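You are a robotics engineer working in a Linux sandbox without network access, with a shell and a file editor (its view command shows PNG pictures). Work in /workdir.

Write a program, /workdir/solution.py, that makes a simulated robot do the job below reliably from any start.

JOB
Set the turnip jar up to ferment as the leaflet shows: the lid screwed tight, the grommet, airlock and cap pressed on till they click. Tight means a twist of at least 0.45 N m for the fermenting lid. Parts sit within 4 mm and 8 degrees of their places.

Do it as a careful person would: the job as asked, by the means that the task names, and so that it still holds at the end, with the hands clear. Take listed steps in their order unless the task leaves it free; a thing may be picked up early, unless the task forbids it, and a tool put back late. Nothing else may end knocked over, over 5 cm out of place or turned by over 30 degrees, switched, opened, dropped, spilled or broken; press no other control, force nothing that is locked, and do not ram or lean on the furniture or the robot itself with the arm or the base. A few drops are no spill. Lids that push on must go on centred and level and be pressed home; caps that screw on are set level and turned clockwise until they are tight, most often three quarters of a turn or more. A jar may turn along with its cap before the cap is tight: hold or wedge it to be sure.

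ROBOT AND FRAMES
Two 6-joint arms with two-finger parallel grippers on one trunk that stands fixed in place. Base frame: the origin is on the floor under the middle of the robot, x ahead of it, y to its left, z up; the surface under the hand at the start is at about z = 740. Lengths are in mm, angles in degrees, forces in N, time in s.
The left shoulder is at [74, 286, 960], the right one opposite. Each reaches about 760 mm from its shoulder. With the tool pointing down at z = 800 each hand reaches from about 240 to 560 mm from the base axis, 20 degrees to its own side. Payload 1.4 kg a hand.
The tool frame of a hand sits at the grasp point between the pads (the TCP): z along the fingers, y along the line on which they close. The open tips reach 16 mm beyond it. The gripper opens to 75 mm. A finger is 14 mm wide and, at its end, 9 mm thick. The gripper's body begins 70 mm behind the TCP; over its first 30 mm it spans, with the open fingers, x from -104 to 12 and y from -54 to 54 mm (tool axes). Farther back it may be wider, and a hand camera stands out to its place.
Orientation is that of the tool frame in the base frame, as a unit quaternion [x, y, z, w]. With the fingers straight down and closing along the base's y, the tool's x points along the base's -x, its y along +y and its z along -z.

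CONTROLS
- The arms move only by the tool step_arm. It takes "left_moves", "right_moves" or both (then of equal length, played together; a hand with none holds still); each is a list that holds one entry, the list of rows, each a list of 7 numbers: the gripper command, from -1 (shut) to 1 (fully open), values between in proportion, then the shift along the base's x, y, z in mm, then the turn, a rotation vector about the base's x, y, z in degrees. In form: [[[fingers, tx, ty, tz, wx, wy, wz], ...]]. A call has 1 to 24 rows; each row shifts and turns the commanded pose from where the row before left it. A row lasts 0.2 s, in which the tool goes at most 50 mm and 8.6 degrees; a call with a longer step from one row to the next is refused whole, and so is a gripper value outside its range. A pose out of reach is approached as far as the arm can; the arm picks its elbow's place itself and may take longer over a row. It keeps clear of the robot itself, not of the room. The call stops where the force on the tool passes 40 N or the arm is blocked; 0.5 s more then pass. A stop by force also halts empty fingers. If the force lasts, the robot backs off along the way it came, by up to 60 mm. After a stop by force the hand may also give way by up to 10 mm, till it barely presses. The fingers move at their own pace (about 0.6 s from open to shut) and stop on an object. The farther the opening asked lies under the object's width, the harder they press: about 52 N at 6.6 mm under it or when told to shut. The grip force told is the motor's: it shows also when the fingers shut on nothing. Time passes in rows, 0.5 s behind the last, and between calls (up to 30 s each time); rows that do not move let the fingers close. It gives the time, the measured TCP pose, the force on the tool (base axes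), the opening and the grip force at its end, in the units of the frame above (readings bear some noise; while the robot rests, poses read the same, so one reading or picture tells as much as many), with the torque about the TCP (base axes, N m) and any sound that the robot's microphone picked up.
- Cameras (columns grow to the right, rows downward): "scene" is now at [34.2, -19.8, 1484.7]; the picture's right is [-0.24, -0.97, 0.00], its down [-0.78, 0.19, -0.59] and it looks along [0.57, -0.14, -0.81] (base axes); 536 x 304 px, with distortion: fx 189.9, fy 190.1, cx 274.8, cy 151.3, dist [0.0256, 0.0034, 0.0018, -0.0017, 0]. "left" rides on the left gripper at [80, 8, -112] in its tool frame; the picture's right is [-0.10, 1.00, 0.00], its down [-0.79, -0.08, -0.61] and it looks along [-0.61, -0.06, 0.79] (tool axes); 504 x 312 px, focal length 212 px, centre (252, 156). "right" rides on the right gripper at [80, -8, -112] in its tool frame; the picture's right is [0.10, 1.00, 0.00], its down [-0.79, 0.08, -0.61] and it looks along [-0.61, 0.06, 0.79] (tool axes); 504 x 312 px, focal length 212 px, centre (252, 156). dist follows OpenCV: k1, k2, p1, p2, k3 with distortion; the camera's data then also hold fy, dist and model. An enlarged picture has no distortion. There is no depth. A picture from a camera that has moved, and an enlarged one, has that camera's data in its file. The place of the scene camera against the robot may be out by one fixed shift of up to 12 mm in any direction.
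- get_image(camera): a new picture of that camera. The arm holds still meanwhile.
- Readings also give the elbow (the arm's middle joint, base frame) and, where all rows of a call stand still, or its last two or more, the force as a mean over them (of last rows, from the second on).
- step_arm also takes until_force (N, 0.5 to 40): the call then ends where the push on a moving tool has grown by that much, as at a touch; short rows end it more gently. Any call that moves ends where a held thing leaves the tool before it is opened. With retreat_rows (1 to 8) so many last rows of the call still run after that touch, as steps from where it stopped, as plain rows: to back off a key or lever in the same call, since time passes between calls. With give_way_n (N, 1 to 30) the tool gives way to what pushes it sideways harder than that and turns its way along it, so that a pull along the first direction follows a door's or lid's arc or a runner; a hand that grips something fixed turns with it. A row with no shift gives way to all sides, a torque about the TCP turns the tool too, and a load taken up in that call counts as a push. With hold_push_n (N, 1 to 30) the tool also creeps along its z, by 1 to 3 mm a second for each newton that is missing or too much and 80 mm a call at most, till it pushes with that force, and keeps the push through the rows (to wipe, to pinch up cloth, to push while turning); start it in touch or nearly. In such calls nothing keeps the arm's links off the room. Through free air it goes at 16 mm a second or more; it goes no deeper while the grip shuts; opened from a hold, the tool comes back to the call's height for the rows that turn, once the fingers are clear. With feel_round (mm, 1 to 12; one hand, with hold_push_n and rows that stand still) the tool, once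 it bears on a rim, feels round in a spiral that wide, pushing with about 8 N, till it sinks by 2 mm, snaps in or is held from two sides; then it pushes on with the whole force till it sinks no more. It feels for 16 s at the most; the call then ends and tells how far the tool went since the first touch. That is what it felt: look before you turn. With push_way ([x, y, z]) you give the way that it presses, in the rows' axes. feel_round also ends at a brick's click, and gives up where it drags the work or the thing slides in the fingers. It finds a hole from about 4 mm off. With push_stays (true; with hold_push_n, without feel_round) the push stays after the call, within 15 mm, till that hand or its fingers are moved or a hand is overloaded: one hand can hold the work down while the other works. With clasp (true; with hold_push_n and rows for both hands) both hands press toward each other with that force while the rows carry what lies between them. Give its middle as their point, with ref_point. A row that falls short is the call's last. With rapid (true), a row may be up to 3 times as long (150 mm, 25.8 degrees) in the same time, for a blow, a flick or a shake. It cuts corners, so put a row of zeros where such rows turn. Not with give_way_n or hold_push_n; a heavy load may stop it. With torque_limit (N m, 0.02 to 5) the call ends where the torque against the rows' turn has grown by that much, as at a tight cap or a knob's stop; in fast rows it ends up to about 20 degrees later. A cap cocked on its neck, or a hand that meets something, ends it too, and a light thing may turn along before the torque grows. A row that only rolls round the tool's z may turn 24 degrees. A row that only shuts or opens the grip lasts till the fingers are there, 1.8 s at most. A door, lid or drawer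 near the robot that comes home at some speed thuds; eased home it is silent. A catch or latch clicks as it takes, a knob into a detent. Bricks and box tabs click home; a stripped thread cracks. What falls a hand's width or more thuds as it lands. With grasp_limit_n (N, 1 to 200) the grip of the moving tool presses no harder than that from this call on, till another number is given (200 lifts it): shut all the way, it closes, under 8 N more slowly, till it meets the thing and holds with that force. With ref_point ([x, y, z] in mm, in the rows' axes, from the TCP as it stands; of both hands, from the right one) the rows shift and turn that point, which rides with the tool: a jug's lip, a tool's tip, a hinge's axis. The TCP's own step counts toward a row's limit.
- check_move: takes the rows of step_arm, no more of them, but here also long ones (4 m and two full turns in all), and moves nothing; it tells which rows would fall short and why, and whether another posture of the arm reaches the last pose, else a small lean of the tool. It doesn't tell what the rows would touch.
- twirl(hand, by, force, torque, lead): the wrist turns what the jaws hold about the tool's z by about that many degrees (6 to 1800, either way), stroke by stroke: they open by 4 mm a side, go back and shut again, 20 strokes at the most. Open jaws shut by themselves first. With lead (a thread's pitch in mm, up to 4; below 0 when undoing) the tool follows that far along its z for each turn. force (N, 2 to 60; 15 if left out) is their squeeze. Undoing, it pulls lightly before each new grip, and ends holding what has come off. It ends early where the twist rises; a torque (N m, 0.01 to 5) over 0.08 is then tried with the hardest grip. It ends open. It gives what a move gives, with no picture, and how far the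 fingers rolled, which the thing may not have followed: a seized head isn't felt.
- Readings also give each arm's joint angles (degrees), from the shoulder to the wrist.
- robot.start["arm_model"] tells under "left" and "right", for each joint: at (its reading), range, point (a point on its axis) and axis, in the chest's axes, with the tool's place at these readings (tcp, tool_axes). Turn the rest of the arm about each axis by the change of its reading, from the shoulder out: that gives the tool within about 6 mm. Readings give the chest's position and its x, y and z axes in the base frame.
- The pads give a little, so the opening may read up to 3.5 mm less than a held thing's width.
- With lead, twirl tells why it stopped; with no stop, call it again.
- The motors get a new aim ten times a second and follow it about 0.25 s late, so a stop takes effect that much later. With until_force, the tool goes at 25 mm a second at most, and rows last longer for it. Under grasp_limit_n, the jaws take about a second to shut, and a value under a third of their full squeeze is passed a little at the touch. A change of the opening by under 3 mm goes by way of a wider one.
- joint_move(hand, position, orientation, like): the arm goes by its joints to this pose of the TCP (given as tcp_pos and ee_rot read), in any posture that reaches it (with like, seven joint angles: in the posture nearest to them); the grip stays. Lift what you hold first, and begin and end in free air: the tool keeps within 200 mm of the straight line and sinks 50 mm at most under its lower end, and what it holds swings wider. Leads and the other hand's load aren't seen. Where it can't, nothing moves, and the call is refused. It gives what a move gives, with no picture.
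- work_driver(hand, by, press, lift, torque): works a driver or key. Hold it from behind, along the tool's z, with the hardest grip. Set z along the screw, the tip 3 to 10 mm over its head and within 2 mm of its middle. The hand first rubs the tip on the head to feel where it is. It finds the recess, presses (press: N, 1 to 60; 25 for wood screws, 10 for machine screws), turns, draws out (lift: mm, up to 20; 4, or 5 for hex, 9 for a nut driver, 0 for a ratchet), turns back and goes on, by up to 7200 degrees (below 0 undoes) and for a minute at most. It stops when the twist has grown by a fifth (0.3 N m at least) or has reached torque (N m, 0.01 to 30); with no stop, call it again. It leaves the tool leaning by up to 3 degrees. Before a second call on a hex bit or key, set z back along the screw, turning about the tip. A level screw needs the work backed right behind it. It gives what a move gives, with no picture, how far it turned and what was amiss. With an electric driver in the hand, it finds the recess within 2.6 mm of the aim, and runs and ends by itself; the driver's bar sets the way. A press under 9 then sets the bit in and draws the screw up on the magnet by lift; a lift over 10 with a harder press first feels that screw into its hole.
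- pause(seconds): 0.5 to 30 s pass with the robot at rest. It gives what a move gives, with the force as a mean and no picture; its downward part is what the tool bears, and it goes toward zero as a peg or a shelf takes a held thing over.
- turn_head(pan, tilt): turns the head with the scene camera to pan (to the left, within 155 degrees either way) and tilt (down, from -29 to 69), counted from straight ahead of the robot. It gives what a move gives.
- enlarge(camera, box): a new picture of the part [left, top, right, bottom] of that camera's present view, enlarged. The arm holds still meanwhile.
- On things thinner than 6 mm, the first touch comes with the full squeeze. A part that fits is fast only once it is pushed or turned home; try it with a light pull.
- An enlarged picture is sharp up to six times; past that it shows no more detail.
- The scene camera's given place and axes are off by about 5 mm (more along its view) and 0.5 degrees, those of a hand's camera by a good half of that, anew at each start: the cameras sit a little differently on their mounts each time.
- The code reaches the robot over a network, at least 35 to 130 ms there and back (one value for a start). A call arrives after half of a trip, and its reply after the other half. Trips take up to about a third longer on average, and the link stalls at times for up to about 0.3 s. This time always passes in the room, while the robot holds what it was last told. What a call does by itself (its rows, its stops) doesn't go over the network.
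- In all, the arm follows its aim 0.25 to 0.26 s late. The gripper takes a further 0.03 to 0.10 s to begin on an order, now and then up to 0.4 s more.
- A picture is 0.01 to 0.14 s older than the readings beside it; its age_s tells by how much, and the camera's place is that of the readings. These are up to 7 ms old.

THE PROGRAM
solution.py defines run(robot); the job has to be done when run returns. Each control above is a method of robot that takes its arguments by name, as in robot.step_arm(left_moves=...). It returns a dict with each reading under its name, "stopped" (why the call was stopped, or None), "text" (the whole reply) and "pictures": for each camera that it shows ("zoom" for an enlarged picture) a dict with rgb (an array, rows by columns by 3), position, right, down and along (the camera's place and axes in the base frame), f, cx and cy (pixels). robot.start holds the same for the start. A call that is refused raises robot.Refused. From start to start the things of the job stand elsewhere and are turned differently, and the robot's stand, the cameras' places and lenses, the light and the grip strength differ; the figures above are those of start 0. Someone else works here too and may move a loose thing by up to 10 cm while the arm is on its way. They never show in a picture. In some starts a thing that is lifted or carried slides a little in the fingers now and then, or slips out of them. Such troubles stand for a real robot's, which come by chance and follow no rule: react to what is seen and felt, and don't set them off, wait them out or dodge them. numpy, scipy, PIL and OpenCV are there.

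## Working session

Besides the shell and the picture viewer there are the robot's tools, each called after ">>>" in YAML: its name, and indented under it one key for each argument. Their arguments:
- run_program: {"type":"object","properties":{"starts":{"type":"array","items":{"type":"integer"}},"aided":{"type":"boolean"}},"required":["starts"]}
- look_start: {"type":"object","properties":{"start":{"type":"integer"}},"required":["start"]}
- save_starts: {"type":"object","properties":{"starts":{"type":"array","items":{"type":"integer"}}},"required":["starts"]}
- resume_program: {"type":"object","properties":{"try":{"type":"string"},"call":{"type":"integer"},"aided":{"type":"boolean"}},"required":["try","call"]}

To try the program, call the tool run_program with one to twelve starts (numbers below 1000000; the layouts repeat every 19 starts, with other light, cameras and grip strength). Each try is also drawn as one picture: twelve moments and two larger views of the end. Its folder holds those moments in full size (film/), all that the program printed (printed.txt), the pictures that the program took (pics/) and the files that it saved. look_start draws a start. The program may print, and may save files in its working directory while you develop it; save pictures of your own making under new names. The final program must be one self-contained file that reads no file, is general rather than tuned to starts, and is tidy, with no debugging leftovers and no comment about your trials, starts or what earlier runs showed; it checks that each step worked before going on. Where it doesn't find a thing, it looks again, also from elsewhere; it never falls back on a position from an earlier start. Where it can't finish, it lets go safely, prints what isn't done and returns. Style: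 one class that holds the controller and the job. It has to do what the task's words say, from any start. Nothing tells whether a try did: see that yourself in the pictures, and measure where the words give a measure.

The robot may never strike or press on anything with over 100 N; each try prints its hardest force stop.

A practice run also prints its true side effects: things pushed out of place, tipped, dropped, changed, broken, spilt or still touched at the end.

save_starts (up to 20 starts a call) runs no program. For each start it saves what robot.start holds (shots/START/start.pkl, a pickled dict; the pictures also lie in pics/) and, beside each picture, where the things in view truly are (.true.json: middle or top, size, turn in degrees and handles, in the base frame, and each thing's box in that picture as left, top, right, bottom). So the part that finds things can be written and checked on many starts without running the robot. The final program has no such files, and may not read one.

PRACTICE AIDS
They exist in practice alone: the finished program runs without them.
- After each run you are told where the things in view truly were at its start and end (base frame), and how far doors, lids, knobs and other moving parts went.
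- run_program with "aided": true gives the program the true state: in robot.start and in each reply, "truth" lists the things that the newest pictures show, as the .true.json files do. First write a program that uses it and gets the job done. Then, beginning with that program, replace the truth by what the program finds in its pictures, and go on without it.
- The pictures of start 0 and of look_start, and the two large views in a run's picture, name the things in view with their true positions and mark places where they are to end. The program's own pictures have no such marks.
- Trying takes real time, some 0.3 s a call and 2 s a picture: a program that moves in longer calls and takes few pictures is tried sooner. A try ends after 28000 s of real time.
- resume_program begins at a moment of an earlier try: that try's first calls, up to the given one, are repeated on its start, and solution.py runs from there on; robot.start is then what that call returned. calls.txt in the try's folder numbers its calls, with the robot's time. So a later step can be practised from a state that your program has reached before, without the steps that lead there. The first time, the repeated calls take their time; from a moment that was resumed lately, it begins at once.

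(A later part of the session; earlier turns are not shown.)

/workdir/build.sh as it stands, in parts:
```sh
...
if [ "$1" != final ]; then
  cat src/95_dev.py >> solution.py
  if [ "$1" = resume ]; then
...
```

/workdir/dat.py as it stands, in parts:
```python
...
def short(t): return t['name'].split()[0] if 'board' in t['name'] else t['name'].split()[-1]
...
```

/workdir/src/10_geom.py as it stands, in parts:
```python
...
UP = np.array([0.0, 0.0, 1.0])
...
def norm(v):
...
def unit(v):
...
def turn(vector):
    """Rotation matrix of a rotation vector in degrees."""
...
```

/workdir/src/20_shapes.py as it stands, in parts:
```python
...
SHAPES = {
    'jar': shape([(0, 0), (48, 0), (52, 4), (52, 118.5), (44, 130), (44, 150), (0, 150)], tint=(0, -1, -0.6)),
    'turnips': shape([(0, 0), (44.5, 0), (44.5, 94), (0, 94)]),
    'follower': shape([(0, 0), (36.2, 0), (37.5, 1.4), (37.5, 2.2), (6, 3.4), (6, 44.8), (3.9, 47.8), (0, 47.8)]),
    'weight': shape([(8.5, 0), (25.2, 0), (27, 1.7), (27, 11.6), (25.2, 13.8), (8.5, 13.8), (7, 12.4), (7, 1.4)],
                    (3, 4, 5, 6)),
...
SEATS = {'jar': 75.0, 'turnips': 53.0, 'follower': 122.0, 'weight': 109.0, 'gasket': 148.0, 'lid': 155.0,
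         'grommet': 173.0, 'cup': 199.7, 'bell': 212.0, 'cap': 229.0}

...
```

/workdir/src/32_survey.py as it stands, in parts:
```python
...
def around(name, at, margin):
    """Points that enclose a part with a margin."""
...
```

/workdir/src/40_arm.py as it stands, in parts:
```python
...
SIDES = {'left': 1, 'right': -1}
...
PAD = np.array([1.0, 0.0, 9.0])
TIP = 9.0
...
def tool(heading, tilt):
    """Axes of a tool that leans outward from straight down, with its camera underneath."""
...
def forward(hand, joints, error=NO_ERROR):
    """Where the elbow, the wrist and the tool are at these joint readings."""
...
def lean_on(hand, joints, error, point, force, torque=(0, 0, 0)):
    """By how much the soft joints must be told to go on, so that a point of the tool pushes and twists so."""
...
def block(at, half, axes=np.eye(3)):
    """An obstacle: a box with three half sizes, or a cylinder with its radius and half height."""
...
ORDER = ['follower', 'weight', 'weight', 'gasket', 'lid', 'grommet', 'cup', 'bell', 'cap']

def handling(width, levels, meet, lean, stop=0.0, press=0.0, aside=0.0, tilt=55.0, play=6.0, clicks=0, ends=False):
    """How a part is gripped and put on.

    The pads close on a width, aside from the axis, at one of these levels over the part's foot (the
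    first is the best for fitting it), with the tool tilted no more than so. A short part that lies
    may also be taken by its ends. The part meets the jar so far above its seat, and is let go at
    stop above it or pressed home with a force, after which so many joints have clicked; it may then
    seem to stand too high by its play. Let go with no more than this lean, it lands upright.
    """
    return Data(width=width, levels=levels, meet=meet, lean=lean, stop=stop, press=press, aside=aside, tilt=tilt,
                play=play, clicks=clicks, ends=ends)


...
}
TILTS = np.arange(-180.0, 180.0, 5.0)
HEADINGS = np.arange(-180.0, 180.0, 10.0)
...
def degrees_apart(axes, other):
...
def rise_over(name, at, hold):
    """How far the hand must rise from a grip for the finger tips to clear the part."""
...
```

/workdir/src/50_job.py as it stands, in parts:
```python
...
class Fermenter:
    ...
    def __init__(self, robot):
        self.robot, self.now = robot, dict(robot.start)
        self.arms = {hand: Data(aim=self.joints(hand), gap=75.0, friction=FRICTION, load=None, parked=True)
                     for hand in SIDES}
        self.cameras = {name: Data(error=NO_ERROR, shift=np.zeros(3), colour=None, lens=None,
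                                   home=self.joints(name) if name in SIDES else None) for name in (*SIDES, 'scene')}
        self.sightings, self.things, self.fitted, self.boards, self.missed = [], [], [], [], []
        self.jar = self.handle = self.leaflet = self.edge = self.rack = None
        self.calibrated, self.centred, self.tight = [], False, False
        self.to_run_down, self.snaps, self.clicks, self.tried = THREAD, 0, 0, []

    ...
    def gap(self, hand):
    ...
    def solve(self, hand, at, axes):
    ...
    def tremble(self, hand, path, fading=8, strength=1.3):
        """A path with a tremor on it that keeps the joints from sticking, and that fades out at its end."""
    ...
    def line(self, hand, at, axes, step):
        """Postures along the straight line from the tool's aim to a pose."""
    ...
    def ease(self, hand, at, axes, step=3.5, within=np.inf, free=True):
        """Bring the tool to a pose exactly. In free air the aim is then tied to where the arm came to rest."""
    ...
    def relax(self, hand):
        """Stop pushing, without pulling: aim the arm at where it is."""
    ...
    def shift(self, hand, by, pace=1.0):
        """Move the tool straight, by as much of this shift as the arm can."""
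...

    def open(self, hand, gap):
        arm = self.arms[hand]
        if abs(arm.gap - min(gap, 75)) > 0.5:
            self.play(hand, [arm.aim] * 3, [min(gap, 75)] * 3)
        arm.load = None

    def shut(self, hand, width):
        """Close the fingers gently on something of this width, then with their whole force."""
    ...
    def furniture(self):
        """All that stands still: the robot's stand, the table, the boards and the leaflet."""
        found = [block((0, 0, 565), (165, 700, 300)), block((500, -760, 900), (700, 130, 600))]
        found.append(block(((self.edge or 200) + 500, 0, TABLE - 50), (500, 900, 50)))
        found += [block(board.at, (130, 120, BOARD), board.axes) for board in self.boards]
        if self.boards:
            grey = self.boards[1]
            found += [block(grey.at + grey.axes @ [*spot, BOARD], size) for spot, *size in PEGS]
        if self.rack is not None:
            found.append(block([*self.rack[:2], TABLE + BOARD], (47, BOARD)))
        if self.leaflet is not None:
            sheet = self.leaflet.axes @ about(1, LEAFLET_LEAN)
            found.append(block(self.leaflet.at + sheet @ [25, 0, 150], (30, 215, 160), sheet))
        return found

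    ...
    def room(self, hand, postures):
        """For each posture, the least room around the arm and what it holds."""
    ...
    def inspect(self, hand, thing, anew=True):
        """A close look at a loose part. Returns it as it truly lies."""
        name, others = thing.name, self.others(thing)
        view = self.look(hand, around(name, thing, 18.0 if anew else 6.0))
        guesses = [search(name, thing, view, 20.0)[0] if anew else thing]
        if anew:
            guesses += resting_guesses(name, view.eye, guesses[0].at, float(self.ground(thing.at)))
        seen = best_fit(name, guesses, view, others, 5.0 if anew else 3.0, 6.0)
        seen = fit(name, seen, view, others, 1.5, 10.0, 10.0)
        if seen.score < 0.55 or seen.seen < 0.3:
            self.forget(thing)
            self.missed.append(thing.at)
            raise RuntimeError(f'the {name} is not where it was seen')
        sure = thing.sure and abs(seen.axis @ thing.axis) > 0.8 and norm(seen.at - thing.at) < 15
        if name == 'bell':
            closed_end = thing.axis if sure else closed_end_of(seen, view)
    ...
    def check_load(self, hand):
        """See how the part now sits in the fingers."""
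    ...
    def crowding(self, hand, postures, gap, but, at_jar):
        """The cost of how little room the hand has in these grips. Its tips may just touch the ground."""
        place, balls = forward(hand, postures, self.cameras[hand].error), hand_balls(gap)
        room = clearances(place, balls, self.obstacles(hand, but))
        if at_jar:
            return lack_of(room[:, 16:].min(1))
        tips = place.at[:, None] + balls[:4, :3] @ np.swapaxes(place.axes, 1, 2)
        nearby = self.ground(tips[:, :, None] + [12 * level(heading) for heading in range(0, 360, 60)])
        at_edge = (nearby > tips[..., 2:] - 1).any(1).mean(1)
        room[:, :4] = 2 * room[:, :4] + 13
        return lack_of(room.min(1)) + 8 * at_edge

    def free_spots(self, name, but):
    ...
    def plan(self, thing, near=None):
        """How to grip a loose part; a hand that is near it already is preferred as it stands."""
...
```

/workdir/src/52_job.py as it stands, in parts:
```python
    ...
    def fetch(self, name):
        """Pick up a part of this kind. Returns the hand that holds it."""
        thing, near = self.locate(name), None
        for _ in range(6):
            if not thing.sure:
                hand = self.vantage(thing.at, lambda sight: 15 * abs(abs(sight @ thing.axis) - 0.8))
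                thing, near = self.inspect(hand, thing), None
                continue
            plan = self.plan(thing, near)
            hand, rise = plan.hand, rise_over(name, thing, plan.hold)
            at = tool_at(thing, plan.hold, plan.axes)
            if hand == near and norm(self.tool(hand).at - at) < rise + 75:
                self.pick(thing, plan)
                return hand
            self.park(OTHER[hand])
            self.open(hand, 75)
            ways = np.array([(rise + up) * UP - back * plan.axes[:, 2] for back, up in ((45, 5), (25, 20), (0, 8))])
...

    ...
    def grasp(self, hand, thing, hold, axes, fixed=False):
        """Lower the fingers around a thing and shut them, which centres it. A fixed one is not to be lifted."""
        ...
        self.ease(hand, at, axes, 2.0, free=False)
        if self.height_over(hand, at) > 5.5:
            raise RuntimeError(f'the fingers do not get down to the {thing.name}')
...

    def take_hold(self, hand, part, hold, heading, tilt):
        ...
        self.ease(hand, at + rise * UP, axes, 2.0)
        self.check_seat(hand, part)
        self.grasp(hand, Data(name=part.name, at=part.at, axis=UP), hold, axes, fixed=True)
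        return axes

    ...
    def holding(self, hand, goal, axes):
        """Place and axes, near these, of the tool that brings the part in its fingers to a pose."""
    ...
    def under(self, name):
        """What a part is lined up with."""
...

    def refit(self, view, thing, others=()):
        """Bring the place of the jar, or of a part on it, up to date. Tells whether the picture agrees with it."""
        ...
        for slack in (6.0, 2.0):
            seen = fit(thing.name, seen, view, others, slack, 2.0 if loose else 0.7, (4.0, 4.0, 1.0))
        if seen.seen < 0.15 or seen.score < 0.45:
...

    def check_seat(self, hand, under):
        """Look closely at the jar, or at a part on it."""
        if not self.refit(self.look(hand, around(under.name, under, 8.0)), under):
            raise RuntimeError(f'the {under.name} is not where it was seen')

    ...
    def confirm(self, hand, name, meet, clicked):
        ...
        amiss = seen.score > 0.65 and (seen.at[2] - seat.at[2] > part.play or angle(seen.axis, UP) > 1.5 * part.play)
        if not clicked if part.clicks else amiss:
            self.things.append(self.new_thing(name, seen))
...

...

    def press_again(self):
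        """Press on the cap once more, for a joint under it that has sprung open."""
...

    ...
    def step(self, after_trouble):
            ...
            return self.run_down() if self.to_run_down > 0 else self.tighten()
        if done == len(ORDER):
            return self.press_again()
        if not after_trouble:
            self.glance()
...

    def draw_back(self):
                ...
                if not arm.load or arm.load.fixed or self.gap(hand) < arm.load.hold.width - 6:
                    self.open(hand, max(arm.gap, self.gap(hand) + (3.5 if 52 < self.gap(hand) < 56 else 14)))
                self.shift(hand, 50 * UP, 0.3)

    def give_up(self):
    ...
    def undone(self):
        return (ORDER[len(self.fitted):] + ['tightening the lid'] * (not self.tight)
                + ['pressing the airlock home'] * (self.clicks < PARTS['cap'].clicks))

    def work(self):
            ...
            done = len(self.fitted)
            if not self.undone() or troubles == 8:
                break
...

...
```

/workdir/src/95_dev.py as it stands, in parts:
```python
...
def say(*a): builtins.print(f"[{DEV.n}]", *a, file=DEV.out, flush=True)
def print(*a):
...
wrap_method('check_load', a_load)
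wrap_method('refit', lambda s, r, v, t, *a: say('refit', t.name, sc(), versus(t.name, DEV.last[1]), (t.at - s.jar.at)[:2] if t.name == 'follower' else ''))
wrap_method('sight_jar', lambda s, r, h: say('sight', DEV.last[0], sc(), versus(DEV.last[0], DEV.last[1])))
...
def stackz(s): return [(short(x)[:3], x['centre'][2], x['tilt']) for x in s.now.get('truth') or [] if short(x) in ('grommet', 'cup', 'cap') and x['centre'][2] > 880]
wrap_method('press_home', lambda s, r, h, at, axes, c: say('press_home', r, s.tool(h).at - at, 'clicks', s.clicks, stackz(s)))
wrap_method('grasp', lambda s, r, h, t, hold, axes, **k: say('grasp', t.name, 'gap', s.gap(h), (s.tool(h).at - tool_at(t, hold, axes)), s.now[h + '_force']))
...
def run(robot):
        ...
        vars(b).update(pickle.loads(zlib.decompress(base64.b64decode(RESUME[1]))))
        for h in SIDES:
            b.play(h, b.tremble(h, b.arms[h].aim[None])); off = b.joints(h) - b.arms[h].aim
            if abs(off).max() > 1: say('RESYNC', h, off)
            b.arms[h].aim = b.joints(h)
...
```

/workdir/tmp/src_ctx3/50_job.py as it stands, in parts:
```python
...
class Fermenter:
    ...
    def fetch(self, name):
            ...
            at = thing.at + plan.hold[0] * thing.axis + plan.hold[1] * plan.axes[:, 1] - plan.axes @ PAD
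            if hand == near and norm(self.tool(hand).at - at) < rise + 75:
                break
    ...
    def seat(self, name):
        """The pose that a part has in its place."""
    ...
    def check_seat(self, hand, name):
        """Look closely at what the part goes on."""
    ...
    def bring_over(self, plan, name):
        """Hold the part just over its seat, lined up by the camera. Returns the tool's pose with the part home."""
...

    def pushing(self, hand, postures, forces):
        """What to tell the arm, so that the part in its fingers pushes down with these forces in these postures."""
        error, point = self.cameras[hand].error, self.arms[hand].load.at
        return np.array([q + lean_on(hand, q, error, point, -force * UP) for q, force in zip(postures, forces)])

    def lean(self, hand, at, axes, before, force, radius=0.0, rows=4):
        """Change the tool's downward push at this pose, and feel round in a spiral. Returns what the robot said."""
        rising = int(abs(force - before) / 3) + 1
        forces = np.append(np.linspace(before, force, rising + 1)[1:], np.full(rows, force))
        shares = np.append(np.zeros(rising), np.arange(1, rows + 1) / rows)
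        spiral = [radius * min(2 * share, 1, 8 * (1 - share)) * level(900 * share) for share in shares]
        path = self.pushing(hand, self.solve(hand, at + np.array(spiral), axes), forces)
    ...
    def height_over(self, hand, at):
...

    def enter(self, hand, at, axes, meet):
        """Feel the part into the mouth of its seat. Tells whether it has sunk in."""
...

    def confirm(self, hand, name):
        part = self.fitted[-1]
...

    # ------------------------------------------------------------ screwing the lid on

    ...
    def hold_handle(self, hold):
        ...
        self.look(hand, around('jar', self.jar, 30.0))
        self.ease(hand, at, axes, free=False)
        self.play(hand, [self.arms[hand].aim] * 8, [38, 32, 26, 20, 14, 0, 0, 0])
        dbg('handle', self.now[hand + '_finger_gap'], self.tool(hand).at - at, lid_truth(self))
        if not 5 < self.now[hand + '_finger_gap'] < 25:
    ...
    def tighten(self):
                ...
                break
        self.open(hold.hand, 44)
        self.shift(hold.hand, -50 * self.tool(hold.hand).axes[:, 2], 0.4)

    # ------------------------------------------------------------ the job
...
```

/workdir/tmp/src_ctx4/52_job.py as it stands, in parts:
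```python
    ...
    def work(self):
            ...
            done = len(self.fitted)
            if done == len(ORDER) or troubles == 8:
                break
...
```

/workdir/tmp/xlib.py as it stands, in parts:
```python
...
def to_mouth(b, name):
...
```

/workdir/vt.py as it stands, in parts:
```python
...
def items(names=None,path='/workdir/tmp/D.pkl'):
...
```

```bash
cd /workdir; awk -F'[][]' '$2>=412 && $2<560' runs/024_start7/dev.txt | grep -E "\] (hold|handle|stroke|RAISE|STOPPED|grasp|survey)" | sed 's/np.float64//g' | cut -c1-190 | head -36; grep -n "^HANDLE" -A3 src/*.py | cut -c1-200
```

```text
[412] survey gro cup bel cap jar [505.4  56.3 816.2] 154.0
[412] hold {'cost': 0.0, 'hand': 'left', 'by': 0.0, 'aslant': 0.0, 'tilt': 40.0}
[416] handle gap 12.1 [('jar', 815.0, -26.0), ('lid', 895.0, 93.0)]
[422] RAISE grasp RuntimeError('the fingers do not get down to the lid') sc0.79/0.88
[438] survey gro cup bel cap jar [502.8  55.8 812.9] 153.0
[438] hold {'cost': 0.0, 'hand': 'left', 'by': 0.0, 'aslant': 0.0, 'tilt': 40.0}
[442] handle gap 8.6 [('jar', 815.0, -27.0), ('lid', 895.0, 92.0)]
[448] RAISE grasp RuntimeError('the fingers do not get down to the lid') sc0.81/0.92
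[464] survey gro cup bel cap jar [526.4  42.6 812.1] 153.0
[464] hold {'cost': 0.0, 'hand': 'left', 'by': 0.0, 'aslant': 0.0, 'tilt': 40.0}
[468] handle gap 8.3 [('jar', 815.0, -27.0), ('lid', 895.0, 92.0)]
[474] RAISE grasp RuntimeError('the fingers do not get down to the lid') sc0.83/0.90
[490] survey gro cup bel cap jar [547.7  30.8 812.7] 152.0
[490] hold {'cost': 0.0, 'hand': 'left', 'by': 0.0, 'aslant': 0.0, 'tilt': 40.0}
[494] handle gap 8.1 [('jar', 815.0, -28.0), ('lid', 895.0, 91.0)]
[500] RAISE grasp RuntimeError('the fingers do not get down to the lid') sc0.83/0.83
[502] STOPPED stopped in row 1 (left hand): the force on the tool passed its limit at 40 N (the readings are from after the stop); the commanded pose is now the mea
[512] survey gro cup bel cap jar [567.   19.8 810.7] 150.0
[512] hold {'cost': 0.0, 'hand': 'left', 'by': 0.0, 'aslant': 0.0, 'tilt': 40.0}
[516] handle gap 12.3 [('jar', 815.0, -30.0), ('lid', 895.0, 89.0)]
[522] RAISE grasp RuntimeError('the fingers do not get down to the lid') sc0.80/0.59
[538] survey gro cup bel cap jar [568.   22.  811.6] 140.0
[538] hold {'cost': 0.0, 'hand': 'left', 'by': 0.0, 'aslant': 0.0, 'tilt': 40.0}
[542] handle gap 12.2 [('jar', 815.0, -39.0), ('lid', 895.0, 80.0)]
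[548] RAISE grasp RuntimeError('the fingers do not get down to the lid') sc0.82/0.78
src/32_survey.py:178:HANDLE = np.array([(58, 22), (72, 22), (84, 13), (88, 0), (88, -16), (84, -28), (72, -38), (58, -38)], float)
src/32_survey.py-179-
src/32_survey.py-180-
src/32_survey.py-181-def find_handle(view, jar):
```

```bash
cd /workdir; grep -n "def best_fit" -B28 -A42 src/3*.py | cut -d- -f3- | cut -c1-150; grep -n "inspect cap" runs/024_start13/dev.txt | cut -c1-200
```

```text
def ring_points(name, at, grow=0.0):
    """Points on all the circles of a part."""
    a = np.linspace(0, 2 * np.pi, 16, endpoint=False)
    rings = [np.stack([(r + grow) * np.cos(a), (r + grow) * np.sin(a), z + 0 * a], 1) for r, z in SHAPES[name].section]
    return np.vstack(rings) @ frame(at.axis).T + at.at


def around(name, at, margin):
    """Points that enclose a part with a margin."""
    return np.vstack([ring_points(name, at) + way for way in margin * np.vstack([np.eye(3), -np.eye(3)])])


def patches(name, view, allowed):
    """Places of the patches that have a part's colour and about its size, the likeliest first."""
    body, found = SHAPES[name], []
    mask = np.uint8(cv2.GaussianBlur(alike(view, name) * allowed, (0, 0), 1.0) > 0.5)
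    for outline in cv2.findContours(mask, cv2.RETR_EXTERNAL, cv2.CHAIN_APPROX_SIMPLE)[0]:
        hull = cv2.moments(cv2.convexHull(outline))
        if hull['m00'] > 12:
            spot = on_plane(view, np.array([hull['m10'], hull['m01']]) / hull['m00'], TABLE + body.height / 2 + 4)
            share = hull['m00'] * pixel_size(view, spot) ** 2 / body.radius / (1.6 * body.radius + 1.3 * body.height)
            if 0.1 < share < 4:
                found.append((abs(np.log(share / 1.2)), *spot))
    return [np.array(patch[1:]) for patch in sorted(found)]


src/32_survey.py:142:def best_fit(name, guesses, view, others=(), slack=6.0, height=4.0, favour=0.03, enough=np.inf):
    """The best of the fits from several guesses; those that rest as the first does are favoured."""
    best = None
    for guess in guesses:
        found = fit(name, guess, view, others, slack, lean=15.0, play=(30.0, 30.0, height))
        found.merit = found.evidence / max(found.seen, 0.6) - favour * (angle(guess.axis, guesses[0].axis) > 30)
        if best is None or found.merit > best.merit:
            best = found
        if best.score > enough:
            break
    return best


def allowed_ground(view, leaflet, edge):
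    """Mask of where a picture shows the table top, in front of the leaflet and beside it."""
    mask = np.zeros(view.hidden.shape, np.float32)
    corners = np.array([(x, y, z) for x in (edge, 780) for y in (-620, 620) for z in (TABLE + 2, TABLE + 70)])
    outline = np.vstack([np.linspace(a, b, 12) for a, b in itertools.combinations(corners, 2)])
    fill(view, mask, outline[(outline - view.eye) @ view.axes[2] > 20], 1.0)
    sheet = leaflet_points(np.linspace(-212, 212, 9)[:, None], np.linspace(10, 305, 6)) @ leaflet.axes.T + leaflet.at
    sheet = sheet[(sheet - view.eye) @ view.axes[2] > 20]
    if len(sheet) > 2:
        fill(view, mask, sheet, 0.0)
    return mask * (1 - view.hidden)


def find_jar(view, guess, reach, lean=1.0, height=3.0, others=()):
    """The jar in a picture: roughly by the turnips in it, then by its glass."""
    inside, play, found = stacked(['jar', 'turnips'], guess)[1][1], (30.0, 30.0, height), []
    for start in [*search('turnips', inside, view, reach, count=2), inside]:
        start = fit('turnips', start, view, others, 10.0, lean, play)
        start = pose(start.at + guess.at - inside.at, guess.axis)
        found.append(fit(['jar', 'turnips'], start, view, others, 5.0, lean, play))
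    return fit('jar', max(found, key=lambda seen: seen.evidence), view, others, 2.0, lean, play)


HANDLE = np.array([(58, 22), (72, 22), (84, 13), (88, 0), (88, -16), (84, -28), (72, -38), (58, -38)], float)


def find_handle(view, jar):
    """Heading of the jar's handle, which is greener than what lies beside it."""
    tint = np.float32(view.tone @ np.float32(SHAPES['jar'].tint))
    headings = np.arange(0, 360, 1.0)
181:[477] inspect cap sc1.00/1.00 [579.2  -6.4 746.6] T0.0 err[-0.8  1.6 -0.4] T0 y-76
183:[481] inspect cap sc0.99/1.00 [579.3  -7.2 746.6] T0.0 err[-0.7  0.8 -0.4] T0 y-76
190:[507] inspect cap sc0.79/1.00 [ 306.7 -165.8  746.9] T179.4 err[-4.3  3.2 -0.1] T0 y24
192:[511] inspect cap sc0.72/1.00 [ 307.6 -165.5  748.4] T178.9 err[-3.4  3.5  1.4] T0 y24
198:[528] inspect cap sc0.93/1.00 [ 308.1 -169.2  747.3] T0.0 err[-2.9 -0.2  0.3] T0 y24
200:[533] inspect cap sc0.92/1.00 [ 309.1 -168.4  747.4] T0.0 err[-1.9  0.6  0.4] T0 y24
```

```bash
cd /workdir; for s in 6 7 11 13; do echo == $s; awk '/--- step 3 gasket/{f=1} /--- step 4/{f=0} f' runs/024_start$s/dev.txt | grep -E "\] ( *lean|enter|confirm|RAISE|pick|inspect gasket|onward)" | cut -c1-190 | head -16; done
```

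```text
== 6
[151] inspect gasket sc0.91/1.00 [546.1 220.5 759.7] T0.2 err[-1.9 -3.5 -1.3] T0 y-88
[151] pick gasket hd-10 left L3 a40 r0 tilt25 cost-0.9 to hd-40 
[155] inspect gasket sc0.93/0.94 [545.9 220.3 761.3] T0.2 err[-2.1 -3.7  0.3] T0 y-88
[160] onward left L3 a40 r0 tilt25 cost0.6 to hd-40 
[171]   lean 3.0 2.5 [ 0.8 -0.9  0.2] [-1.4, 2.3, 0.4] [409.9   5.8 895.8] T0.4 err[-1.1 -3.2  0.8] T0 y-113
[172]   lean 3.0 4.5 [-0.3  1.3 -4.3] [-0.8, -0.3, -0.1] [408.9   8.2 890.1] T0.7 err[-1.1 -2.8  1.1] T1 y-113
[172] enter True [-0.3  1.3 -0.1] 7.5
[174]   lean 4.0  [-0.1  1.2 -1. ] [-0.3, -0.2, 1.8] [408.9   8.1 889.3] T0.6 err[-1.1 -2.9  1.3] T0 y-113
[178] confirm gasket sc0.94/0.98 off [-0.1  0.6 -0.3] [409.4   7.7 890.8] T0.5 err[-0.6 -3.3  2.8] T0 y-113 high sc0.94/0.98 [-0.1  0.6 -0.3]
== 7
[221] inspect gasket sc0.87/1.00 [480.5 214.5 760.4] T0.0 err[-0.5  4.5 -0.6] T0 y-90
[223] inspect gasket sc0.89/1.00 [480.2 216.3 760.6] T0.0 err[-0.8  6.3 -0.4] T0 y-90
[225] inspect gasket sc0.87/1.00 [480.4 214.8 760.8] T0.0 err[-0.6  4.8 -0.2] T0 y-90
[227] inspect gasket sc0.90/1.00 [480.4 215.9 760.6] T0.0 err[-0.6  5.9 -0.4] T0 y-90
[229] inspect gasket sc0.86/1.00 [480.5 214.5 760.9] T0.0 err[-0.5  4.5 -0.1] T0 y-90
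[231] inspect gasket sc0.90/1.00 [480.4 215.6 760.8] T0.0 err[-0.6  5.6 -0.2] T0 y-90
[231] RAISE step RuntimeError('no settled view of the gasket') sc0.90/1.00
[244] inspect gasket sc0.91/1.00 [480.2 214.7 760.5] T0.0 err[-0.8  4.7 -0.5] T0 y-90
[244] pick gasket hd-10 left L3 a40 r0 tilt25 cost-1.0 to hd-20 
[248] inspect gasket sc0.95/0.92 [480.5 214.5 761. ] T0.0 err[-0.5  4.5 -0. ] T0 y-90
[253] onward left L3 a40 r0 tilt25 cost0.1 to hd-20 
[263]   lean 3.0 2.5 [-0.4  1.2 -4.2] [-0.3, -0.5, 1.7] [505.9  56.7 889.6] T0.8 err[0.9 5.7 1.6] T1 y-96
[263] enter True [-0.4  1.2 -0. ] 7.5
[265]   lean 4.0  [-0.2  0.8 -1. ] [0.4, -0.3, 4.3] [506.2  56.3 888.7] T0.4 err[1.2 5.3 0.7] T0 y-97
[269] confirm gasket sc0.95/0.98 off [ 0.2  0.  -1.3] [507.2  55.5 890.1] T0.4 err[2.2 4.5 2.1] T0 y-97 high sc0.95/0.98 [ 0.2  0.  -1.3]
== 11
[178] inspect gasket sc0.89/1.00 [479.9 259.6 758.7] T0.2 err[-1.1 -0.4 -2.3] T0 y-90
[178] pick gasket hd-10 left L3 a-40 r0 tilt30 cost-0.7 to hd-30 
[182] inspect gasket sc0.92/0.96 [478.  259.8 759.3] T0.3 err[-3.  -0.2 -1.7] T0 y-90
[187] onward left L3 a-40 r0 tilt30 cost1.1 to hd-30 
[196]   lean 3.0 2.5 [-1.4  0.1  0.3] [0.3, 0.1, 0.9] [451.9  89.6 893.1] T0.1 err[-1.1  0.6 -1.9] T0 y-115
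[197]   lean 3.0 4.5 [-1.4  0.2  0.9] [0.6, -0.2, 1.7] [451.9  89.7 892.9] T0.3 err[-1.1  0.7 -2.1] T0 y-115
[197] enter False [-1.4  0.2  6.8] 7.5
[199]   lean 4.0  [-1.7  0.2  6. ] [-1.5, 1.4, 2.8] [451.8  89.6 892.1] T0.9 err[-1.2  0.6 -2.9] T1 y-115
[203] RAISE confirm RuntimeError('the gasket has not gone home') sc0.90/0.99
[218] inspect gasket sc0.93/1.00 [453.7  86.  892.7] T5.4 err[-0.3 -4.   0.7] T5 y-115
[218] pick gasket hd30 right L3 a-40 r0 tilt35 cost-1.4 to hd40 
[222] inspect gasket sc0.93/0.97 [453.7  84.6 893.3] T5.4 err[-0.3 -5.4  1.3] T5 y-115
[227] onward right L3 a-40 r0 tilt35 cost0.4 to hd40 
[236]   lean 3.0 2.5 [-2.8 -3.5 -3.1] [-1.4, -2.0, 0.0] [451.1  82.5 895.4] T1.2 err[-0.9 -5.5  0.4] T1 y-103
[237]   lean 3.0 4.5 [-2.8 -2.9  0.6] [0.5, 0.4, 3.5] [451.   83.  895.1] T1.3 err[-1.  -5.   0.1] T1 y-103
[237] enter False [-2.8 -2.9  5.3] 7.5
== 13
[191] inspect gasket sc0.86/1.00 [518.7 240.3 759.6] T0.2 err[-1.3  2.3 -1.4] T0 y-81
[193] inspect gasket sc0.82/1.00 [518.6 240.7 759.5] T0.1 err[-1.4  2.7 -1.5] T0 y-81
[193] pick gasket hd-10 left L3 a-40 r0 tilt25 cost-0.9 to hd-40 
[197] inspect gasket sc0.87/0.94 [518.4 241.  760.6] T0.2 err[-1.6  3.  -0.4] T0 y-81
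[202] onward left L3 a-40 r0 tilt25 cost0.3 to hd-40 
[212] enter True [-0.2 -1.   2.4] 7.5
[214]   lean 4.0  [-1.  -0.7 -0.8] [-1.7, 1.7, 1.9] [484.    9.8 887.2] T0.4 err[-2.   1.8 -0.8] T1 y-114
[218] confirm gasket sc0.87/1.00 off [ 0.2  0.6 -1.4] [484.4   9.9 887.3] T0.5 err[-1.6  1.9 -0.7] T0 y-114 high sc0.87/1.00 [ 0.2  0.6 -1.4]
```

```bash
cd /workdir; cp -r src tmp/src_ctx6; python - <<'P'
import re
def sub(f, a, b, n=1):
    s=open(f).read(); assert s.count(a)>=1, (f,a[:60]); assert n==0 or s.count(a)==n, (s.count(a), a[:60]); open(f,'w').write(s.replace(a,b))
J='src/52_job.py'; I='src/50_job.py'; A='src/40_arm.py'
sub('src/20_shapes.py', "'grommet': 173.0, 'cup': 199.7, 'bell': 212.0, 'cap': 229.0}", "'grommet': 173.7, 'cup': 200.0, 'bell': 211.5, 'cap': 232.3}")
# parts table
s=open(A).read()
a=s.index("def handling("); b=s.index("TILTS = np.arange")
s=s[:a]+'''def handling(width, levels, meet, lean, stop=0.0, press=0.0, aside=0.0, tilt=55.0, play=6.0, tips=0.0, ends=False):
    """How a part is gripped and put on.

    The pads close on a width, aside from the axis, at one of these levels over the part's foot (the
    first is the best for fitting it), with the tool tilted no more than so. A short part that lies
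    may also be taken by its ends. The part meets the jar so far above its seat, and is let go at
    stop above it, or pressed down with a force: one that clicks by the finger tips, set so far apart.
    It may then seem to stand too high by its play. Let go with no more than this lean, it lands upright.
    """
    return Data(width=width, levels=levels, meet=meet, lean=lean, stop=stop, press=press, aside=aside, tilt=tilt,
                play=play, tips=tips, ends=ends)


SNUG, TIGHT = 0.2, 0.9
THREAD, PITCH = 620.0, 3.0
PARTS = {
    'follower': handling(12.0, (37.0, 28.0), meet=52.0, lean=45.0, press=1.0, play=8.0),
    'weight': handling(54.0, (8.5,), meet=45.0, lean=45.0, stop=36.0, play=9.0),
    'gasket': handling(10.0, (8.0,), meet=7.5, lean=65.0, press=4.0, aside=40.0, play=2.5),
    'lid': handling(52.0, (29.5,), meet=16.0, lean=45.0, stop=6.4, press=4.0, play=3.5),
    'grommet': handling(26.0, (22.0, 14.0), meet=10.5, lean=12.0, press=16.0, tips=8.0, ends=True),
    'cup': handling(36.0, (40.0,), meet=19.0, lean=0.0, press=11.0, tilt=70.0, tips=27.0),
    'bell': handling(21.0, (30.0, 17.0), meet=39.0, lean=15.0, stop=16.0, tilt=95.0, play=5.0, ends=True),
    'cap': handling(42.0, (8.5,), meet=9.0, lean=45.0, press=8.0, tips=16.0, ends=True),
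}
'''+s[b:]
open(A,'w').write(s)
# fetch
sub(J, "norm(self.tool(hand).at - at) < rise + 75:", "norm(self.tool(hand).at - at) < rise + 75 + 2 * abs(plan.hold.aside) + 20 * looks:")
sub(J, "        for _ in range(6):\n            if not thing.sure:", "        for looks in range(6):\n            if not thing.sure:")
sub(J, "if self.height_over(hand, at) > 5.5:", "if self.height_over(hand, at) > np.clip(0.6 * (rise_over(thing.name, thing, hold) - 7), 5.5, 10):")
sub(J, "        self.check_seat(hand, part)\n        self.grasp(", "        self.check_seat(hand, part, 3.0)\n        self.grasp(")
sub(J, "def refit(self, view, thing, others=()):", "def refit(self, view, thing, others=(), height=1.0):")
sub(J, "2.0 if loose else 0.7, (4.0, 4.0, 1.0))", "2.0 if loose else 0.7, (4.0, 4.0, height))")
sub(J, "def check_seat(self, hand, under):", "def check_seat(self, hand, under, height=1.0):")
sub(J, "around(under.name, under, 8.0)), under):", "around(under.name, under, 8.0)), under, height=height):")
sub(I, "5.0 if anew else 3.0, 6.0)", "5.0 if anew else 3.0, 6.0, 0.09)")
sub(I, "block((0, 0, 565), (165, 700, 300))", "block((0, 0, 565), (178, 700, 300))")
s=open(J).read()
a=s.index("    def pushing("); b=s.index("    def lean(")
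s=s[:a]+'''    def pushing(self, hand, postures, forces):
        """What to tell the arm to push down with these forces in these postures, as far as it will be told ahead."""
        error, load, path = self.cameras[hand].error, self.arms[hand].load, []
        for posture, force in zip(postures, forces):
            ahead = lean_on(hand, posture, error, load.at if load else PAD, -force * UP)
            places = forward(hand, np.array([posture, posture + ahead]))
            share = max(norm(places.at[1] - places.at[0]) / 100, degrees_apart(*places.axes) / 19, 1)
            path.append(posture + ahead / share)
        return np.array(path)

'''+s[b:]
a=s.index("    def enter("); b=s.index("    def confirm(")
s=s[:a]+'''    def hook_in(self, hand, at, axes):
        """Dip the gasket's lip into the neck on the fingers' side, draw it against the glass, and let the rest down."""
        load = self.arms[hand].load
        near = unit(-axes @ load.at * [1, 1, 0])
        lip = at + axes @ load.at + 38 * near - 5 * UP
        for tilt, out, up in ((7, -3.5, 10), (7, -3.5, -3), (7, 4, -3), (0, 4, -4), (0, 0, -2)):
            tipped = turn(tilt * np.cross(UP, near))
            goal = lip + tipped @ (at - lip) + out * near + up * UP
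            self.play(hand, self.tremble(hand, self.line(hand, goal, tipped @ axes, 1.5), 6 if up > 0 else 2, 1.2))

    def enter(self, hand, at, axes, meet):
        """Feel the part into the mouth of its seat. Tells whether it has sunk in."""
        self.ease(hand, at + (meet + 4) * UP, axes, 2.0, within=1.5)
        if self.arms[hand].load.name == 'gasket':
            self.hook_in(hand, at, axes)
        else:
            self.play(hand, self.tremble(hand, self.line(hand, at + max(meet - 9, 0) * UP, axes, 1.5), 3))
        for radius in (2.5, 4.5):
            height = self.height_over(hand, at)
            if height < meet - 4.5:
                break
            self.lean(hand, at + (height - 1) * UP, axes, 1.5, 3.0, radius, 18)
        return self.height_over(hand, at) < meet - 4.5

    def press_home(self, hand, name, axes, high):
        """Press on a part, which stands so high over its seat, ever harder till it clicks.

        The finger tips do it: were the part held, its click would jerk the joint under it open.
        """
        part, clicks = PARTS[name], self.clicks
        at = self.seat(name).at + (SHAPES[name].height / 2 + TIP) * UP - axes @ PAD
        self.ease(hand, at + (high + 7) * UP, axes, 2.5)
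        self.open(hand, part.tips)
        posture = self.solve(hand, at, axes)
        for _ in range(3):
            self.ease(hand, at + (high + 4) * UP, axes, 2.0, within=1.5)
            self.play(hand, self.tremble(hand, self.line(hand, at + UP, axes, 1.5), 3, 1.1))
            for force in np.arange(1, part.press + 1):
                if self.clicks <= clicks:
                    self.play(hand, self.pushing(hand, [posture] * 2, [force] * 2), bearing=True)
            self.relax(hand)
            if self.clicks > clicks:
                return

    def insert(self, hand, axes):
        """Put the part that a hand holds in its place, let go of it, and see that it sits there."""
        load = self.arms[hand].load
        name, part, snaps = load.name, PARTS[load.name], self.snaps
        lower = 14 * (len(self.fitted) - 1) if name == 'weight' else 0
        meet, stop = part.meet - lower, part.stop - lower
        load.tries += 1
        self.tried.append(Data(hand=hand, at=self.seat(name).at + part.stop * UP, axes=axes))
        at, axes = self.bring_over(hand, axes, meet)
        if name == 'bell':
            stop = max(stop, self.fitted[6].at[2] + SHAPES['cup'].height / 2 + TIP + 5 - (at + axes @ PAD)[2])
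            self.ease(hand, at + (meet + 4) * UP, axes, 2.0, within=1.5)
        elif not self.enter(hand, at, axes, meet) and name != 'gasket':
            raise RuntimeError(f'the {name} does not go in')
        load.fixed = True
        if name == 'weight':
            at[:2] += (self.jar.at - self.seat(name).at)[:2]
        if part.tips:
            stop = self.height_over(hand, at)
            self.relax(hand)
        elif part.press:
            self.play(hand, self.tremble(hand, self.line(hand, at + stop * UP, axes, 2.5), 5))
            self.lean(hand, at + stop * UP, axes, 0.0, part.press)
            self.relax(hand)
        else:
            self.ease(hand, at + stop * UP, axes, 2.5, within=1.2)
        self.open(hand, load.hold.width + (3.5 if name == 'weight' else 14))
        if name == 'weight':
            self.open(hand, load.hold.width - 18)
        if part.tips and self.snaps == snaps:
            self.press_home(hand, name, axes, max(stop, 1.0))
        self.shift(hand, (meet - stop + 35) * UP, 0.3)
        self.confirm(hand, name, meet, self.snaps > snaps)

'''+s[b:]
a=s.index("    def press_again("); b=s.index("    # ------------------------------------------------------------ screwing")
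s=s[:a]+s[b:]
open(J,'w').write(s)
sub(J, "if not clicked if part.clicks else amiss:", "if not clicked if part.tips else amiss:")
sub(J, "        if done == len(ORDER):\n            return self.press_again()\n", "")
sub(J, '''        return (ORDER[len(self.fitted):] + ['tightening the lid'] * (not self.tight)
                + ['pressing the airlock home'] * (self.clicks < PARTS['cap'].clicks))
''', '''        sprung = self.clicks < sum(PARTS[part.name].tips > 0 for part in self.fitted)
        return (ORDER[len(self.fitted):] + ['tightening the lid'] * (not self.tight)
                + ['a joint of the airlock, which has sprung open'] * sprung)
''')
sub(J, "if not self.undone() or troubles == 8:", "if done == len(ORDER) or troubles == 8:")
# the handle hand's way out
sub(I, "load=None, parked=True)", "load=None, parked=True,\n                                way_out=UP)")
sub(J, '''        self.ease(hand, at, axes, free=False)
        self.shut(hand, 13.0)
''', '''        self.arms[hand].way_out = -axes[:, 2]
        self.ease(hand, at, axes, free=False)
        self.shut(hand, 12.0)
''')
sub(J, '''        self.open(hold.hand, 44)
        self.shift(hold.hand, -50 * self.tool(hold.hand).axes[:, 2], 0.4)
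''', '''        self.open(hold.hand, 44)
        self.withdraw(hold.hand)
''')
sub(J, '''                    self.open(hand, max(arm.gap, self.gap(hand) + (3.5 if 52 < self.gap(hand) < 56 else 14)))
                self.shift(hand, 50 * UP, 0.3)
''', '''                    wider = 30 if arm.way_out is not UP else 3.5 if 52 < self.gap(hand) < 56 else 14
                    self.open(hand, max(arm.gap, self.gap(hand) + wider))
        for hand, arm in self.arms.items():
            if not arm.parked:
                self.withdraw(hand)
''')
sub(I, "    def open(self, hand, gap):", '''    def withdraw(self, hand):
        arm = self.arms[hand]
        way, arm.way_out = arm.way_out, UP
        self.shift(hand, 50 * way, 0.35)

    def open(self, hand, gap):''')
sub(J, "arm.way_out is not UP", "arm.way_out[2] < 1")
sub(I, "        room[:, :4] = 2 * room[:, :4] + 13\n", "        room[:, :4] = 2 * room[:, :4] + 13\n        room[:, 22:] -= 4\n")
D='src/95_dev.py'
sub(D, "lambda s, r, h, at, axes, c: say('press_home', r, s.tool(h).at - at, 'clicks', s.clicks, stackz(s)))", "lambda s, r, h, name, axes, high: say('press_home', name, 'high%.1f' % high, 'clicks', s.clicks, stackz(s)))")
sub(D, "lambda s, r, v, t, *a: say('refit'", "lambda s, r, v, t, *a, **k: say('refit'")
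sub(D, "        for h in SIDES:\n            b.play", "        for h in SIDES:\n            vars(b.arms[h]).setdefault('way_out', UP)\n            b.play")
P
./build.sh; (time python pt.py 5,9,11,18,13) 2>&1 | cut -c1-200 | tail -70
```

```text
2262 solution.py
5 [338.7  98.6]  | HOLD r by0 c0.6 span110
9 [433.4  16.5]  | wei l 2 t-10 c4.3 | HOLD l by0 c0.7 span110 | gro r 3 t-130 c35.2 STOP(82) | bel l 13 t50 c7.0
11 [454.8  89.7]  | wei l 2 t-10 c4.7 | HOLD r by80 c3.8 span110
18 [409.5 -28. ]  | HOLD r by110 c4.2 span110 | gro r 11 t-25 c7.8 STOP(0) | cap r 2 t30 c6.7
13 [486.    8.5]  | HOLD l by0 c0.7 span110

real	0m55.251s
user	0m54.319s
sys	0m0.705s
```

```bash
cd /workdir; python - <<'P'
J='src/52_job.py'
s=open(J).read()
s=s.replace("name, part, snaps = load.name, PARTS[load.name], self.snaps\n","name, part, snaps, clicks = load.name, PARTS[load.name], self.snaps, self.clicks\n")
s=s.replace("if part.tips and self.snaps == snaps:","if part.tips and self.clicks <= clicks:")
open(J,'w').write(s)
P
cat > tmp/x1.py <<'P'
def gk(b): return [(x['centre'], x['tilt']) for x in b.now['truth'] if short(x) == 'gasket'] + [(x['centre'][:2], x['yaw']) for x in b.now['truth'] if short(x) == 'jar']
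def experiment(b):
    hand, at, axes = to_mouth(b, 'gasket')
    for e in ((0, 0), (2.5, 0), (-2.5, 0), (0, 2.5), (0, -2.5), (2.5, 2.5), (-2.5, -2.5), (-2.5, 2.5), (2.5, -2.5)):
        a = at + [*e, 0]
        b.ease(hand, a + 11.5 * UP, axes, 2.0, within=1.5)
        b.hook_in(hand, a, axes)
        say('X', e, b.tool(hand).at - at, b.now[hand + '_force'], gk(b))
        b.relax(hand)
        b.play(hand, b.tremble(hand, b.line(hand, at + 17 * UP, axes, 3), 3))
        b.ease(hand, at + 16.5 * UP, axes, 2.0)
        b.check_load(hand); b.check_seat(hand, b.jar)
        at, axes = b.holding(hand, b.seat('gasket'), axes)
P
cat tmp/xlib.py tmp/x1.py > tmp/x.py; ./build.sh resume runs/024_start6/state_145.pkl tmp/x.py
```

```text
2321 solution.py
```

>>> resume_program:
  try: "024_start6"
  call: 145
  aided: true

```text
start 6: the program ran to its end; ended at 544 s after 129 calls; force stops 0; side effects: pj seal is still touched; picture: runs/028_start6/film.png
truly, at the start (base frame, mm): turnip jar middle [407.0, 32.0, 815.0], turned -81.0 degrees; pickle follower middle [366.0, 247.0, 772.0], turned -155.0 degrees; stoneware weight middle [507.0, 360.0, 755.0], turned -103.0 degrees; stoneware weight middle [309.0, 343.0, 747.0], turned 90.0 degrees; jar gasket middle [548.0, 224.0, 761.0], turned -88.0 degrees; airlock bell middle [319.0, -250.0, 757.0], turned 129.0 degrees; fermenting lid middle [567.0, -146.0, 766.0], turned -5.0 degrees; lid grommet middle [381.0, -104.0, 758.0], turned -91.0 degrees; airlock cup middle [607.0, -283.0, 782.0], turned -83.0 degrees; airlock cap middle [448.0, -335.0, 752.0], turned -151.0 degrees; white fermenting board middle [491.0, 277.0, 748.0], turned -88.0 degrees; grey fermenting board middle [482.0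, -197.0, 754.0], turned -87.0 degrees
truly, at the end (base frame, mm): turnip jar middle [407.0, 32.0, 815.0], turned -81.0 degrees; pickle follower middle [410.0, 9.0, 862.0], turned 175.0 degrees; stoneware weight middle [410.0, 8.0, 863.0], turned -154.0 degrees; stoneware weight middle [409.0, 9.0, 849.0], turned 20.0 degrees; jar gasket middle [410.0, 12.0, 905.0], turned -114.0 degrees; airlock bell middle [319.0, -250.0, 757.0], turned 129.0 degrees; fermenting lid middle [567.0, -146.0, 766.0], turned -5.0 degrees; lid grommet middle [381.0, -104.0, 758.0], turned -91.0 degrees; airlock cup middle [607.0, -283.0, 782.0], turned -83.0 degrees; airlock cap middle [448.0, -335.0, 752.0], turned -151.0 degrees; white fermenting board middle [491.0, 277.0, 748.0], turned -88.0 degrees; grey fermenting board middle [482.0, -197.0, 754.0], turned -87.0 degrees; fermenting leaflet middle [770.0, -30.0, 873.0], turned -82.0 degrees
```

```bash
cd /workdir; grep -E "\] (X|load|RAISE|STOP)" runs/028_start6/dev.txt | cut -c1-150
```

```text
[159] load sc0.95/0.77 n1 gap 10.0 [  0.5 -39.7  11.5] phi25 [538.1 221.9 785.5] T2.3 err[-2.9 -3.1  0.5] T3 y-83
[165] load sc0.95/0.77 n1 gap 9.9 [  0.4 -39.8  11.4] phi24 [404.    5.4 901.2] T0.7 err[-3.  -5.6  0.2] T1 y-113
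[174] X (0, 0) [ 2.1 -0.8  4.5] [-2.7, 2.8, 0.6] [([413.0, 10.0, 895.0], 1), ([407.0, 32.0], -81.0)]
[178] load sc0.95/0.77 n1 gap 9.9 [  0.7 -39.7  11.1] phi24 [406.2   5.8 903.7] T0.4 err[-2.8 -5.2  0.7] T1 y-113
[185] X (2.5, 0) [ 6.  -2.7  5.7] [-1.9, 0.6, 2.2] [([416.0, 7.0, 895.0], 1), ([407.0, 32.0], -81.0)]
[189] load sc0.95/0.77 n1 gap 9.9 [  0.8 -39.8  11.7] phi24 [407.3   5.5 903.9] T0.2 err[-2.7 -5.5  0.9] T1 y-113
[198] X (-2.5, 0) [-0.4  1.   0.1] [-0.8, -0.1, -0.4] [([410.0, 11.0, 888.0], 0), ([407.0, 32.0], -81.0)]
[202] load sc0.96/0.77 n1 gap 9.9 [  1.1 -39.8  11.9] phi24 [407.8   6.5 906.3] T0.4 err[-3.2 -5.5  0.3] T1 y-114
[210] X (0, 2.5) [2.2 0.  5.8] [-2.3, 0.9, -0.9] [([413.0, 10.0, 894.0], 2), ([407.0, 32.0], -81.0)]
[214] load sc0.96/0.77 n1 gap 9.9 [  1.1 -39.8  12.1] phi24 [407.5   4.6 908.2] T0.7 err[-3.5 -6.4  0.2] T1 y-114
[221] X (0, -2.5) [ 3.6 -3.8  6.7] [0.8, -1.3, 1.9] [([414.0, 6.0, 895.0], 1), ([407.0, 32.0], -81.0)]
[225] load sc0.96/0.78 n1 gap 9.9 [  1.3 -39.8  12. ] phi24 [406.1   4.2 906. ] T0.2 err[-2.9 -4.8 -0. ] T1 y-114
[232] X (2.5, 2.5) [ 4.6 -0.6  5.9] [-0.3, 0.0, 1.0] [([415.0, 9.0, 895.0], 1), ([407.0, 32.0], -81.0)]
[236] load sc0.96/0.78 n1 gap 9.9 [  1.8 -39.8  12.2] phi24 [408.2   4.8 903.7] T0.1 err[-2.8 -5.2  0.7] T1 y-114
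[243] X (-2.5, -2.5) [-5.1 -6.2  5.5] [-1.3, 1.8, 2.0] [([405.0, 3.0, 895.0], 1), ([407.0, 32.0], -81.0)]
[247] load sc0.96/0.77 n1 gap 9.9 [  1.2 -39.5  11.9] phi24 [405.9   4.3 908.5] T0.3 err[-2.1 -4.7  0.5] T1 y-114
[256] X (-2.5, 2.5) [ 0.6 -0.3  6. ] [-1.7, 1.4, 2.6] [([412.0, 11.0, 894.0], 1), ([407.0, 32.0], -81.0)]
[260] load sc0.96/0.77 n1 gap 9.9 [  1.4 -39.8  12.2] phi24 [407.7   5.1 903.3] T0.3 err[-2.3 -3.9  0.3] T1 y-114
[269] X (2.5, -2.5) [ 5.1 -4.4  5.8] [-2.1, 1.8, 1.1] [([417.0, 7.0, 895.0], 1), ([407.0, 32.0], -81.0)]
[273] load sc0.96/0.77 n1 gap 9.9 [  1.2 -39.7  12.2] phi24 [407.3   6.2 905.7] T0.1 err[-2.7 -5.8  0.7] T1 y-114
```

```bash
cd /workdir; python - <<'P'
import pickle
d=pickle.load(open('runs/028_start6/log.pkl','rb'))
for n in list(range(167,175))+list(range(204,211))+list(range(215,222)):
    c,k,r=d['log'][n-1-d['first']]
    g=[(x['centre'],x['tilt']) for x in r.get('truth') or [] if 'gasket' in x['name']]
    print(n,c,len(k.get('left_moves',[[]])[0]),g,r.get('left_tcp_pos'),r.get('left_force'))
P
```

```text
167 step_arm 11 [([411.0, 8.0, 904.0], 1)] [430.1, 26.0, 931.7] [-1.4, 0.0, -0.6]
168 step_arm 11 [([410.0, 8.0, 901.0], 0)] [429.4, 24.8, 929.0] [-0.9, 0.6, -0.5]
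169 step_arm 10 [([409.0, 9.0, 901.0], 1)] [428.8, 26.0, 929.1] [-2.5, 0.9, -1.5]
170 step_arm 22 [([408.0, 6.0, 902.0], 6)] [428.3, 25.5, 924.9] [-1.7, 0.8, -0.9]
171 step_arm 12 [([410.0, 6.0, 900.0], 6)] [429.8, 24.8, 922.3] [-1.2, 0.3, 2.4]
172 step_arm 8 [([413.0, 10.0, 898.0], 7)] [433.3, 30.3, 920.3] [0.5, -1.0, 2.5]
173 step_arm 17 [([413.0, 10.0, 895.0], 1)] [431.5, 26.7, 921.8] [0.1, -0.9, 3.6]
174 step_arm 6 [([413.0, 10.0, 895.0], 1)] [430.6, 25.4, 921.7] [-2.7, 2.8, 0.6]
204 step_arm 13 [([410.0, 11.0, 897.0], 1)] [429.2, 27.3, 925.0] [1.0, 0.0, -0.6]
205 step_arm 11 [([409.0, 13.0, 898.0], 1)] [428.4, 28.9, 925.7] [-0.1, 0.4, -1.0]
206 step_arm 22 [([409.0, 7.0, 904.0], 6)] [429.9, 26.3, 926.7] [-0.1, -0.5, 0.6]
207 step_arm 12 [([410.0, 6.0, 900.0], 7)] [430.3, 25.5, 922.2] [-0.8, 1.2, 1.7]
208 step_arm 9 [([412.0, 8.0, 900.0], 7)] [432.2, 28.5, 921.9] [-4.5, 1.2, 0.6]
209 step_arm 17 [([413.0, 10.0, 895.0], 2)] [431.3, 26.9, 921.8] [-3.1, 1.5, -0.1]
210 step_arm 6 [([413.0, 10.0, 894.0], 2)] [430.7, 25.9, 922.0] [-2.3, 0.9, -0.9]
215 enlarge 0 [([411.0, 11.0, 908.0], 1)] None None
216 step_arm 14 [([409.0, 7.0, 897.0], 1)] [428.2, 22.7, 924.9] [0.3, -0.9, 0.1]
217 step_arm 22 [([407.0, 5.0, 900.0], 6)] [427.3, 23.0, 922.5] [-3.5, 2.4, -1.7]
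218 step_arm 12 [([411.0, 1.0, 900.0], 7)] [430.5, 19.3, 922.4] [0.5, -0.5, 4.6]
219 step_arm 9 [([414.0, 6.0, 900.0], 7)] [434.7, 25.6, 921.6] [-1.9, 1.2, 1.1]
220 step_arm 17 [([414.0, 7.0, 895.0], 1)] [432.7, 22.7, 921.6] [-2.4, 2.5, 2.8]
221 step_arm 6 [([414.0, 6.0, 895.0], 1)] [432.2, 21.7, 922.7] [0.8, -1.3, 1.9]
```

```bash
cd /workdir; python - <<'P'
J='src/52_job.py'
s=open(J).read()
a=s.index("    def hook_in("); b=s.index("    def enter(")
s=s[:a]+'''    def hook_in(self, hand, at, axes):
        """Dip the far side of the gasket's lip into the neck, push it against the glass, and let the rest down."""
        load = self.arms[hand].load
        far = unit(axes @ load.at * [1, 1, 0])
        lip = at + axes @ load.at + 38 * far - 5 * UP
        for tilt, out, up in ((8, -5, 10), (8, -5, -2), (8, 4, -2), (2, 4, -2), (0, 0, -4)):
            tipped = turn(tilt * np.cross(UP, far))
            goal = lip + tipped @ (at - lip) + out * far + up * UP
            self.play(hand, self.tremble(hand, self.line(hand, goal, tipped @ axes, 1.5), 6 if up > 0 else 2, 1.2))

'''+s[b:]
open(J,'w').write(s)
A='src/40_arm.py'
s=open(A).read(); s=s.replace("handling(10.0, (8.0,), meet=7.5","handling(10.0, (9.0,), meet=7.5"); open(A,'w').write(s)
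P
./build.sh resume runs/024_start6/state_145.pkl tmp/x.py
```

```text
2321 solution.py
```

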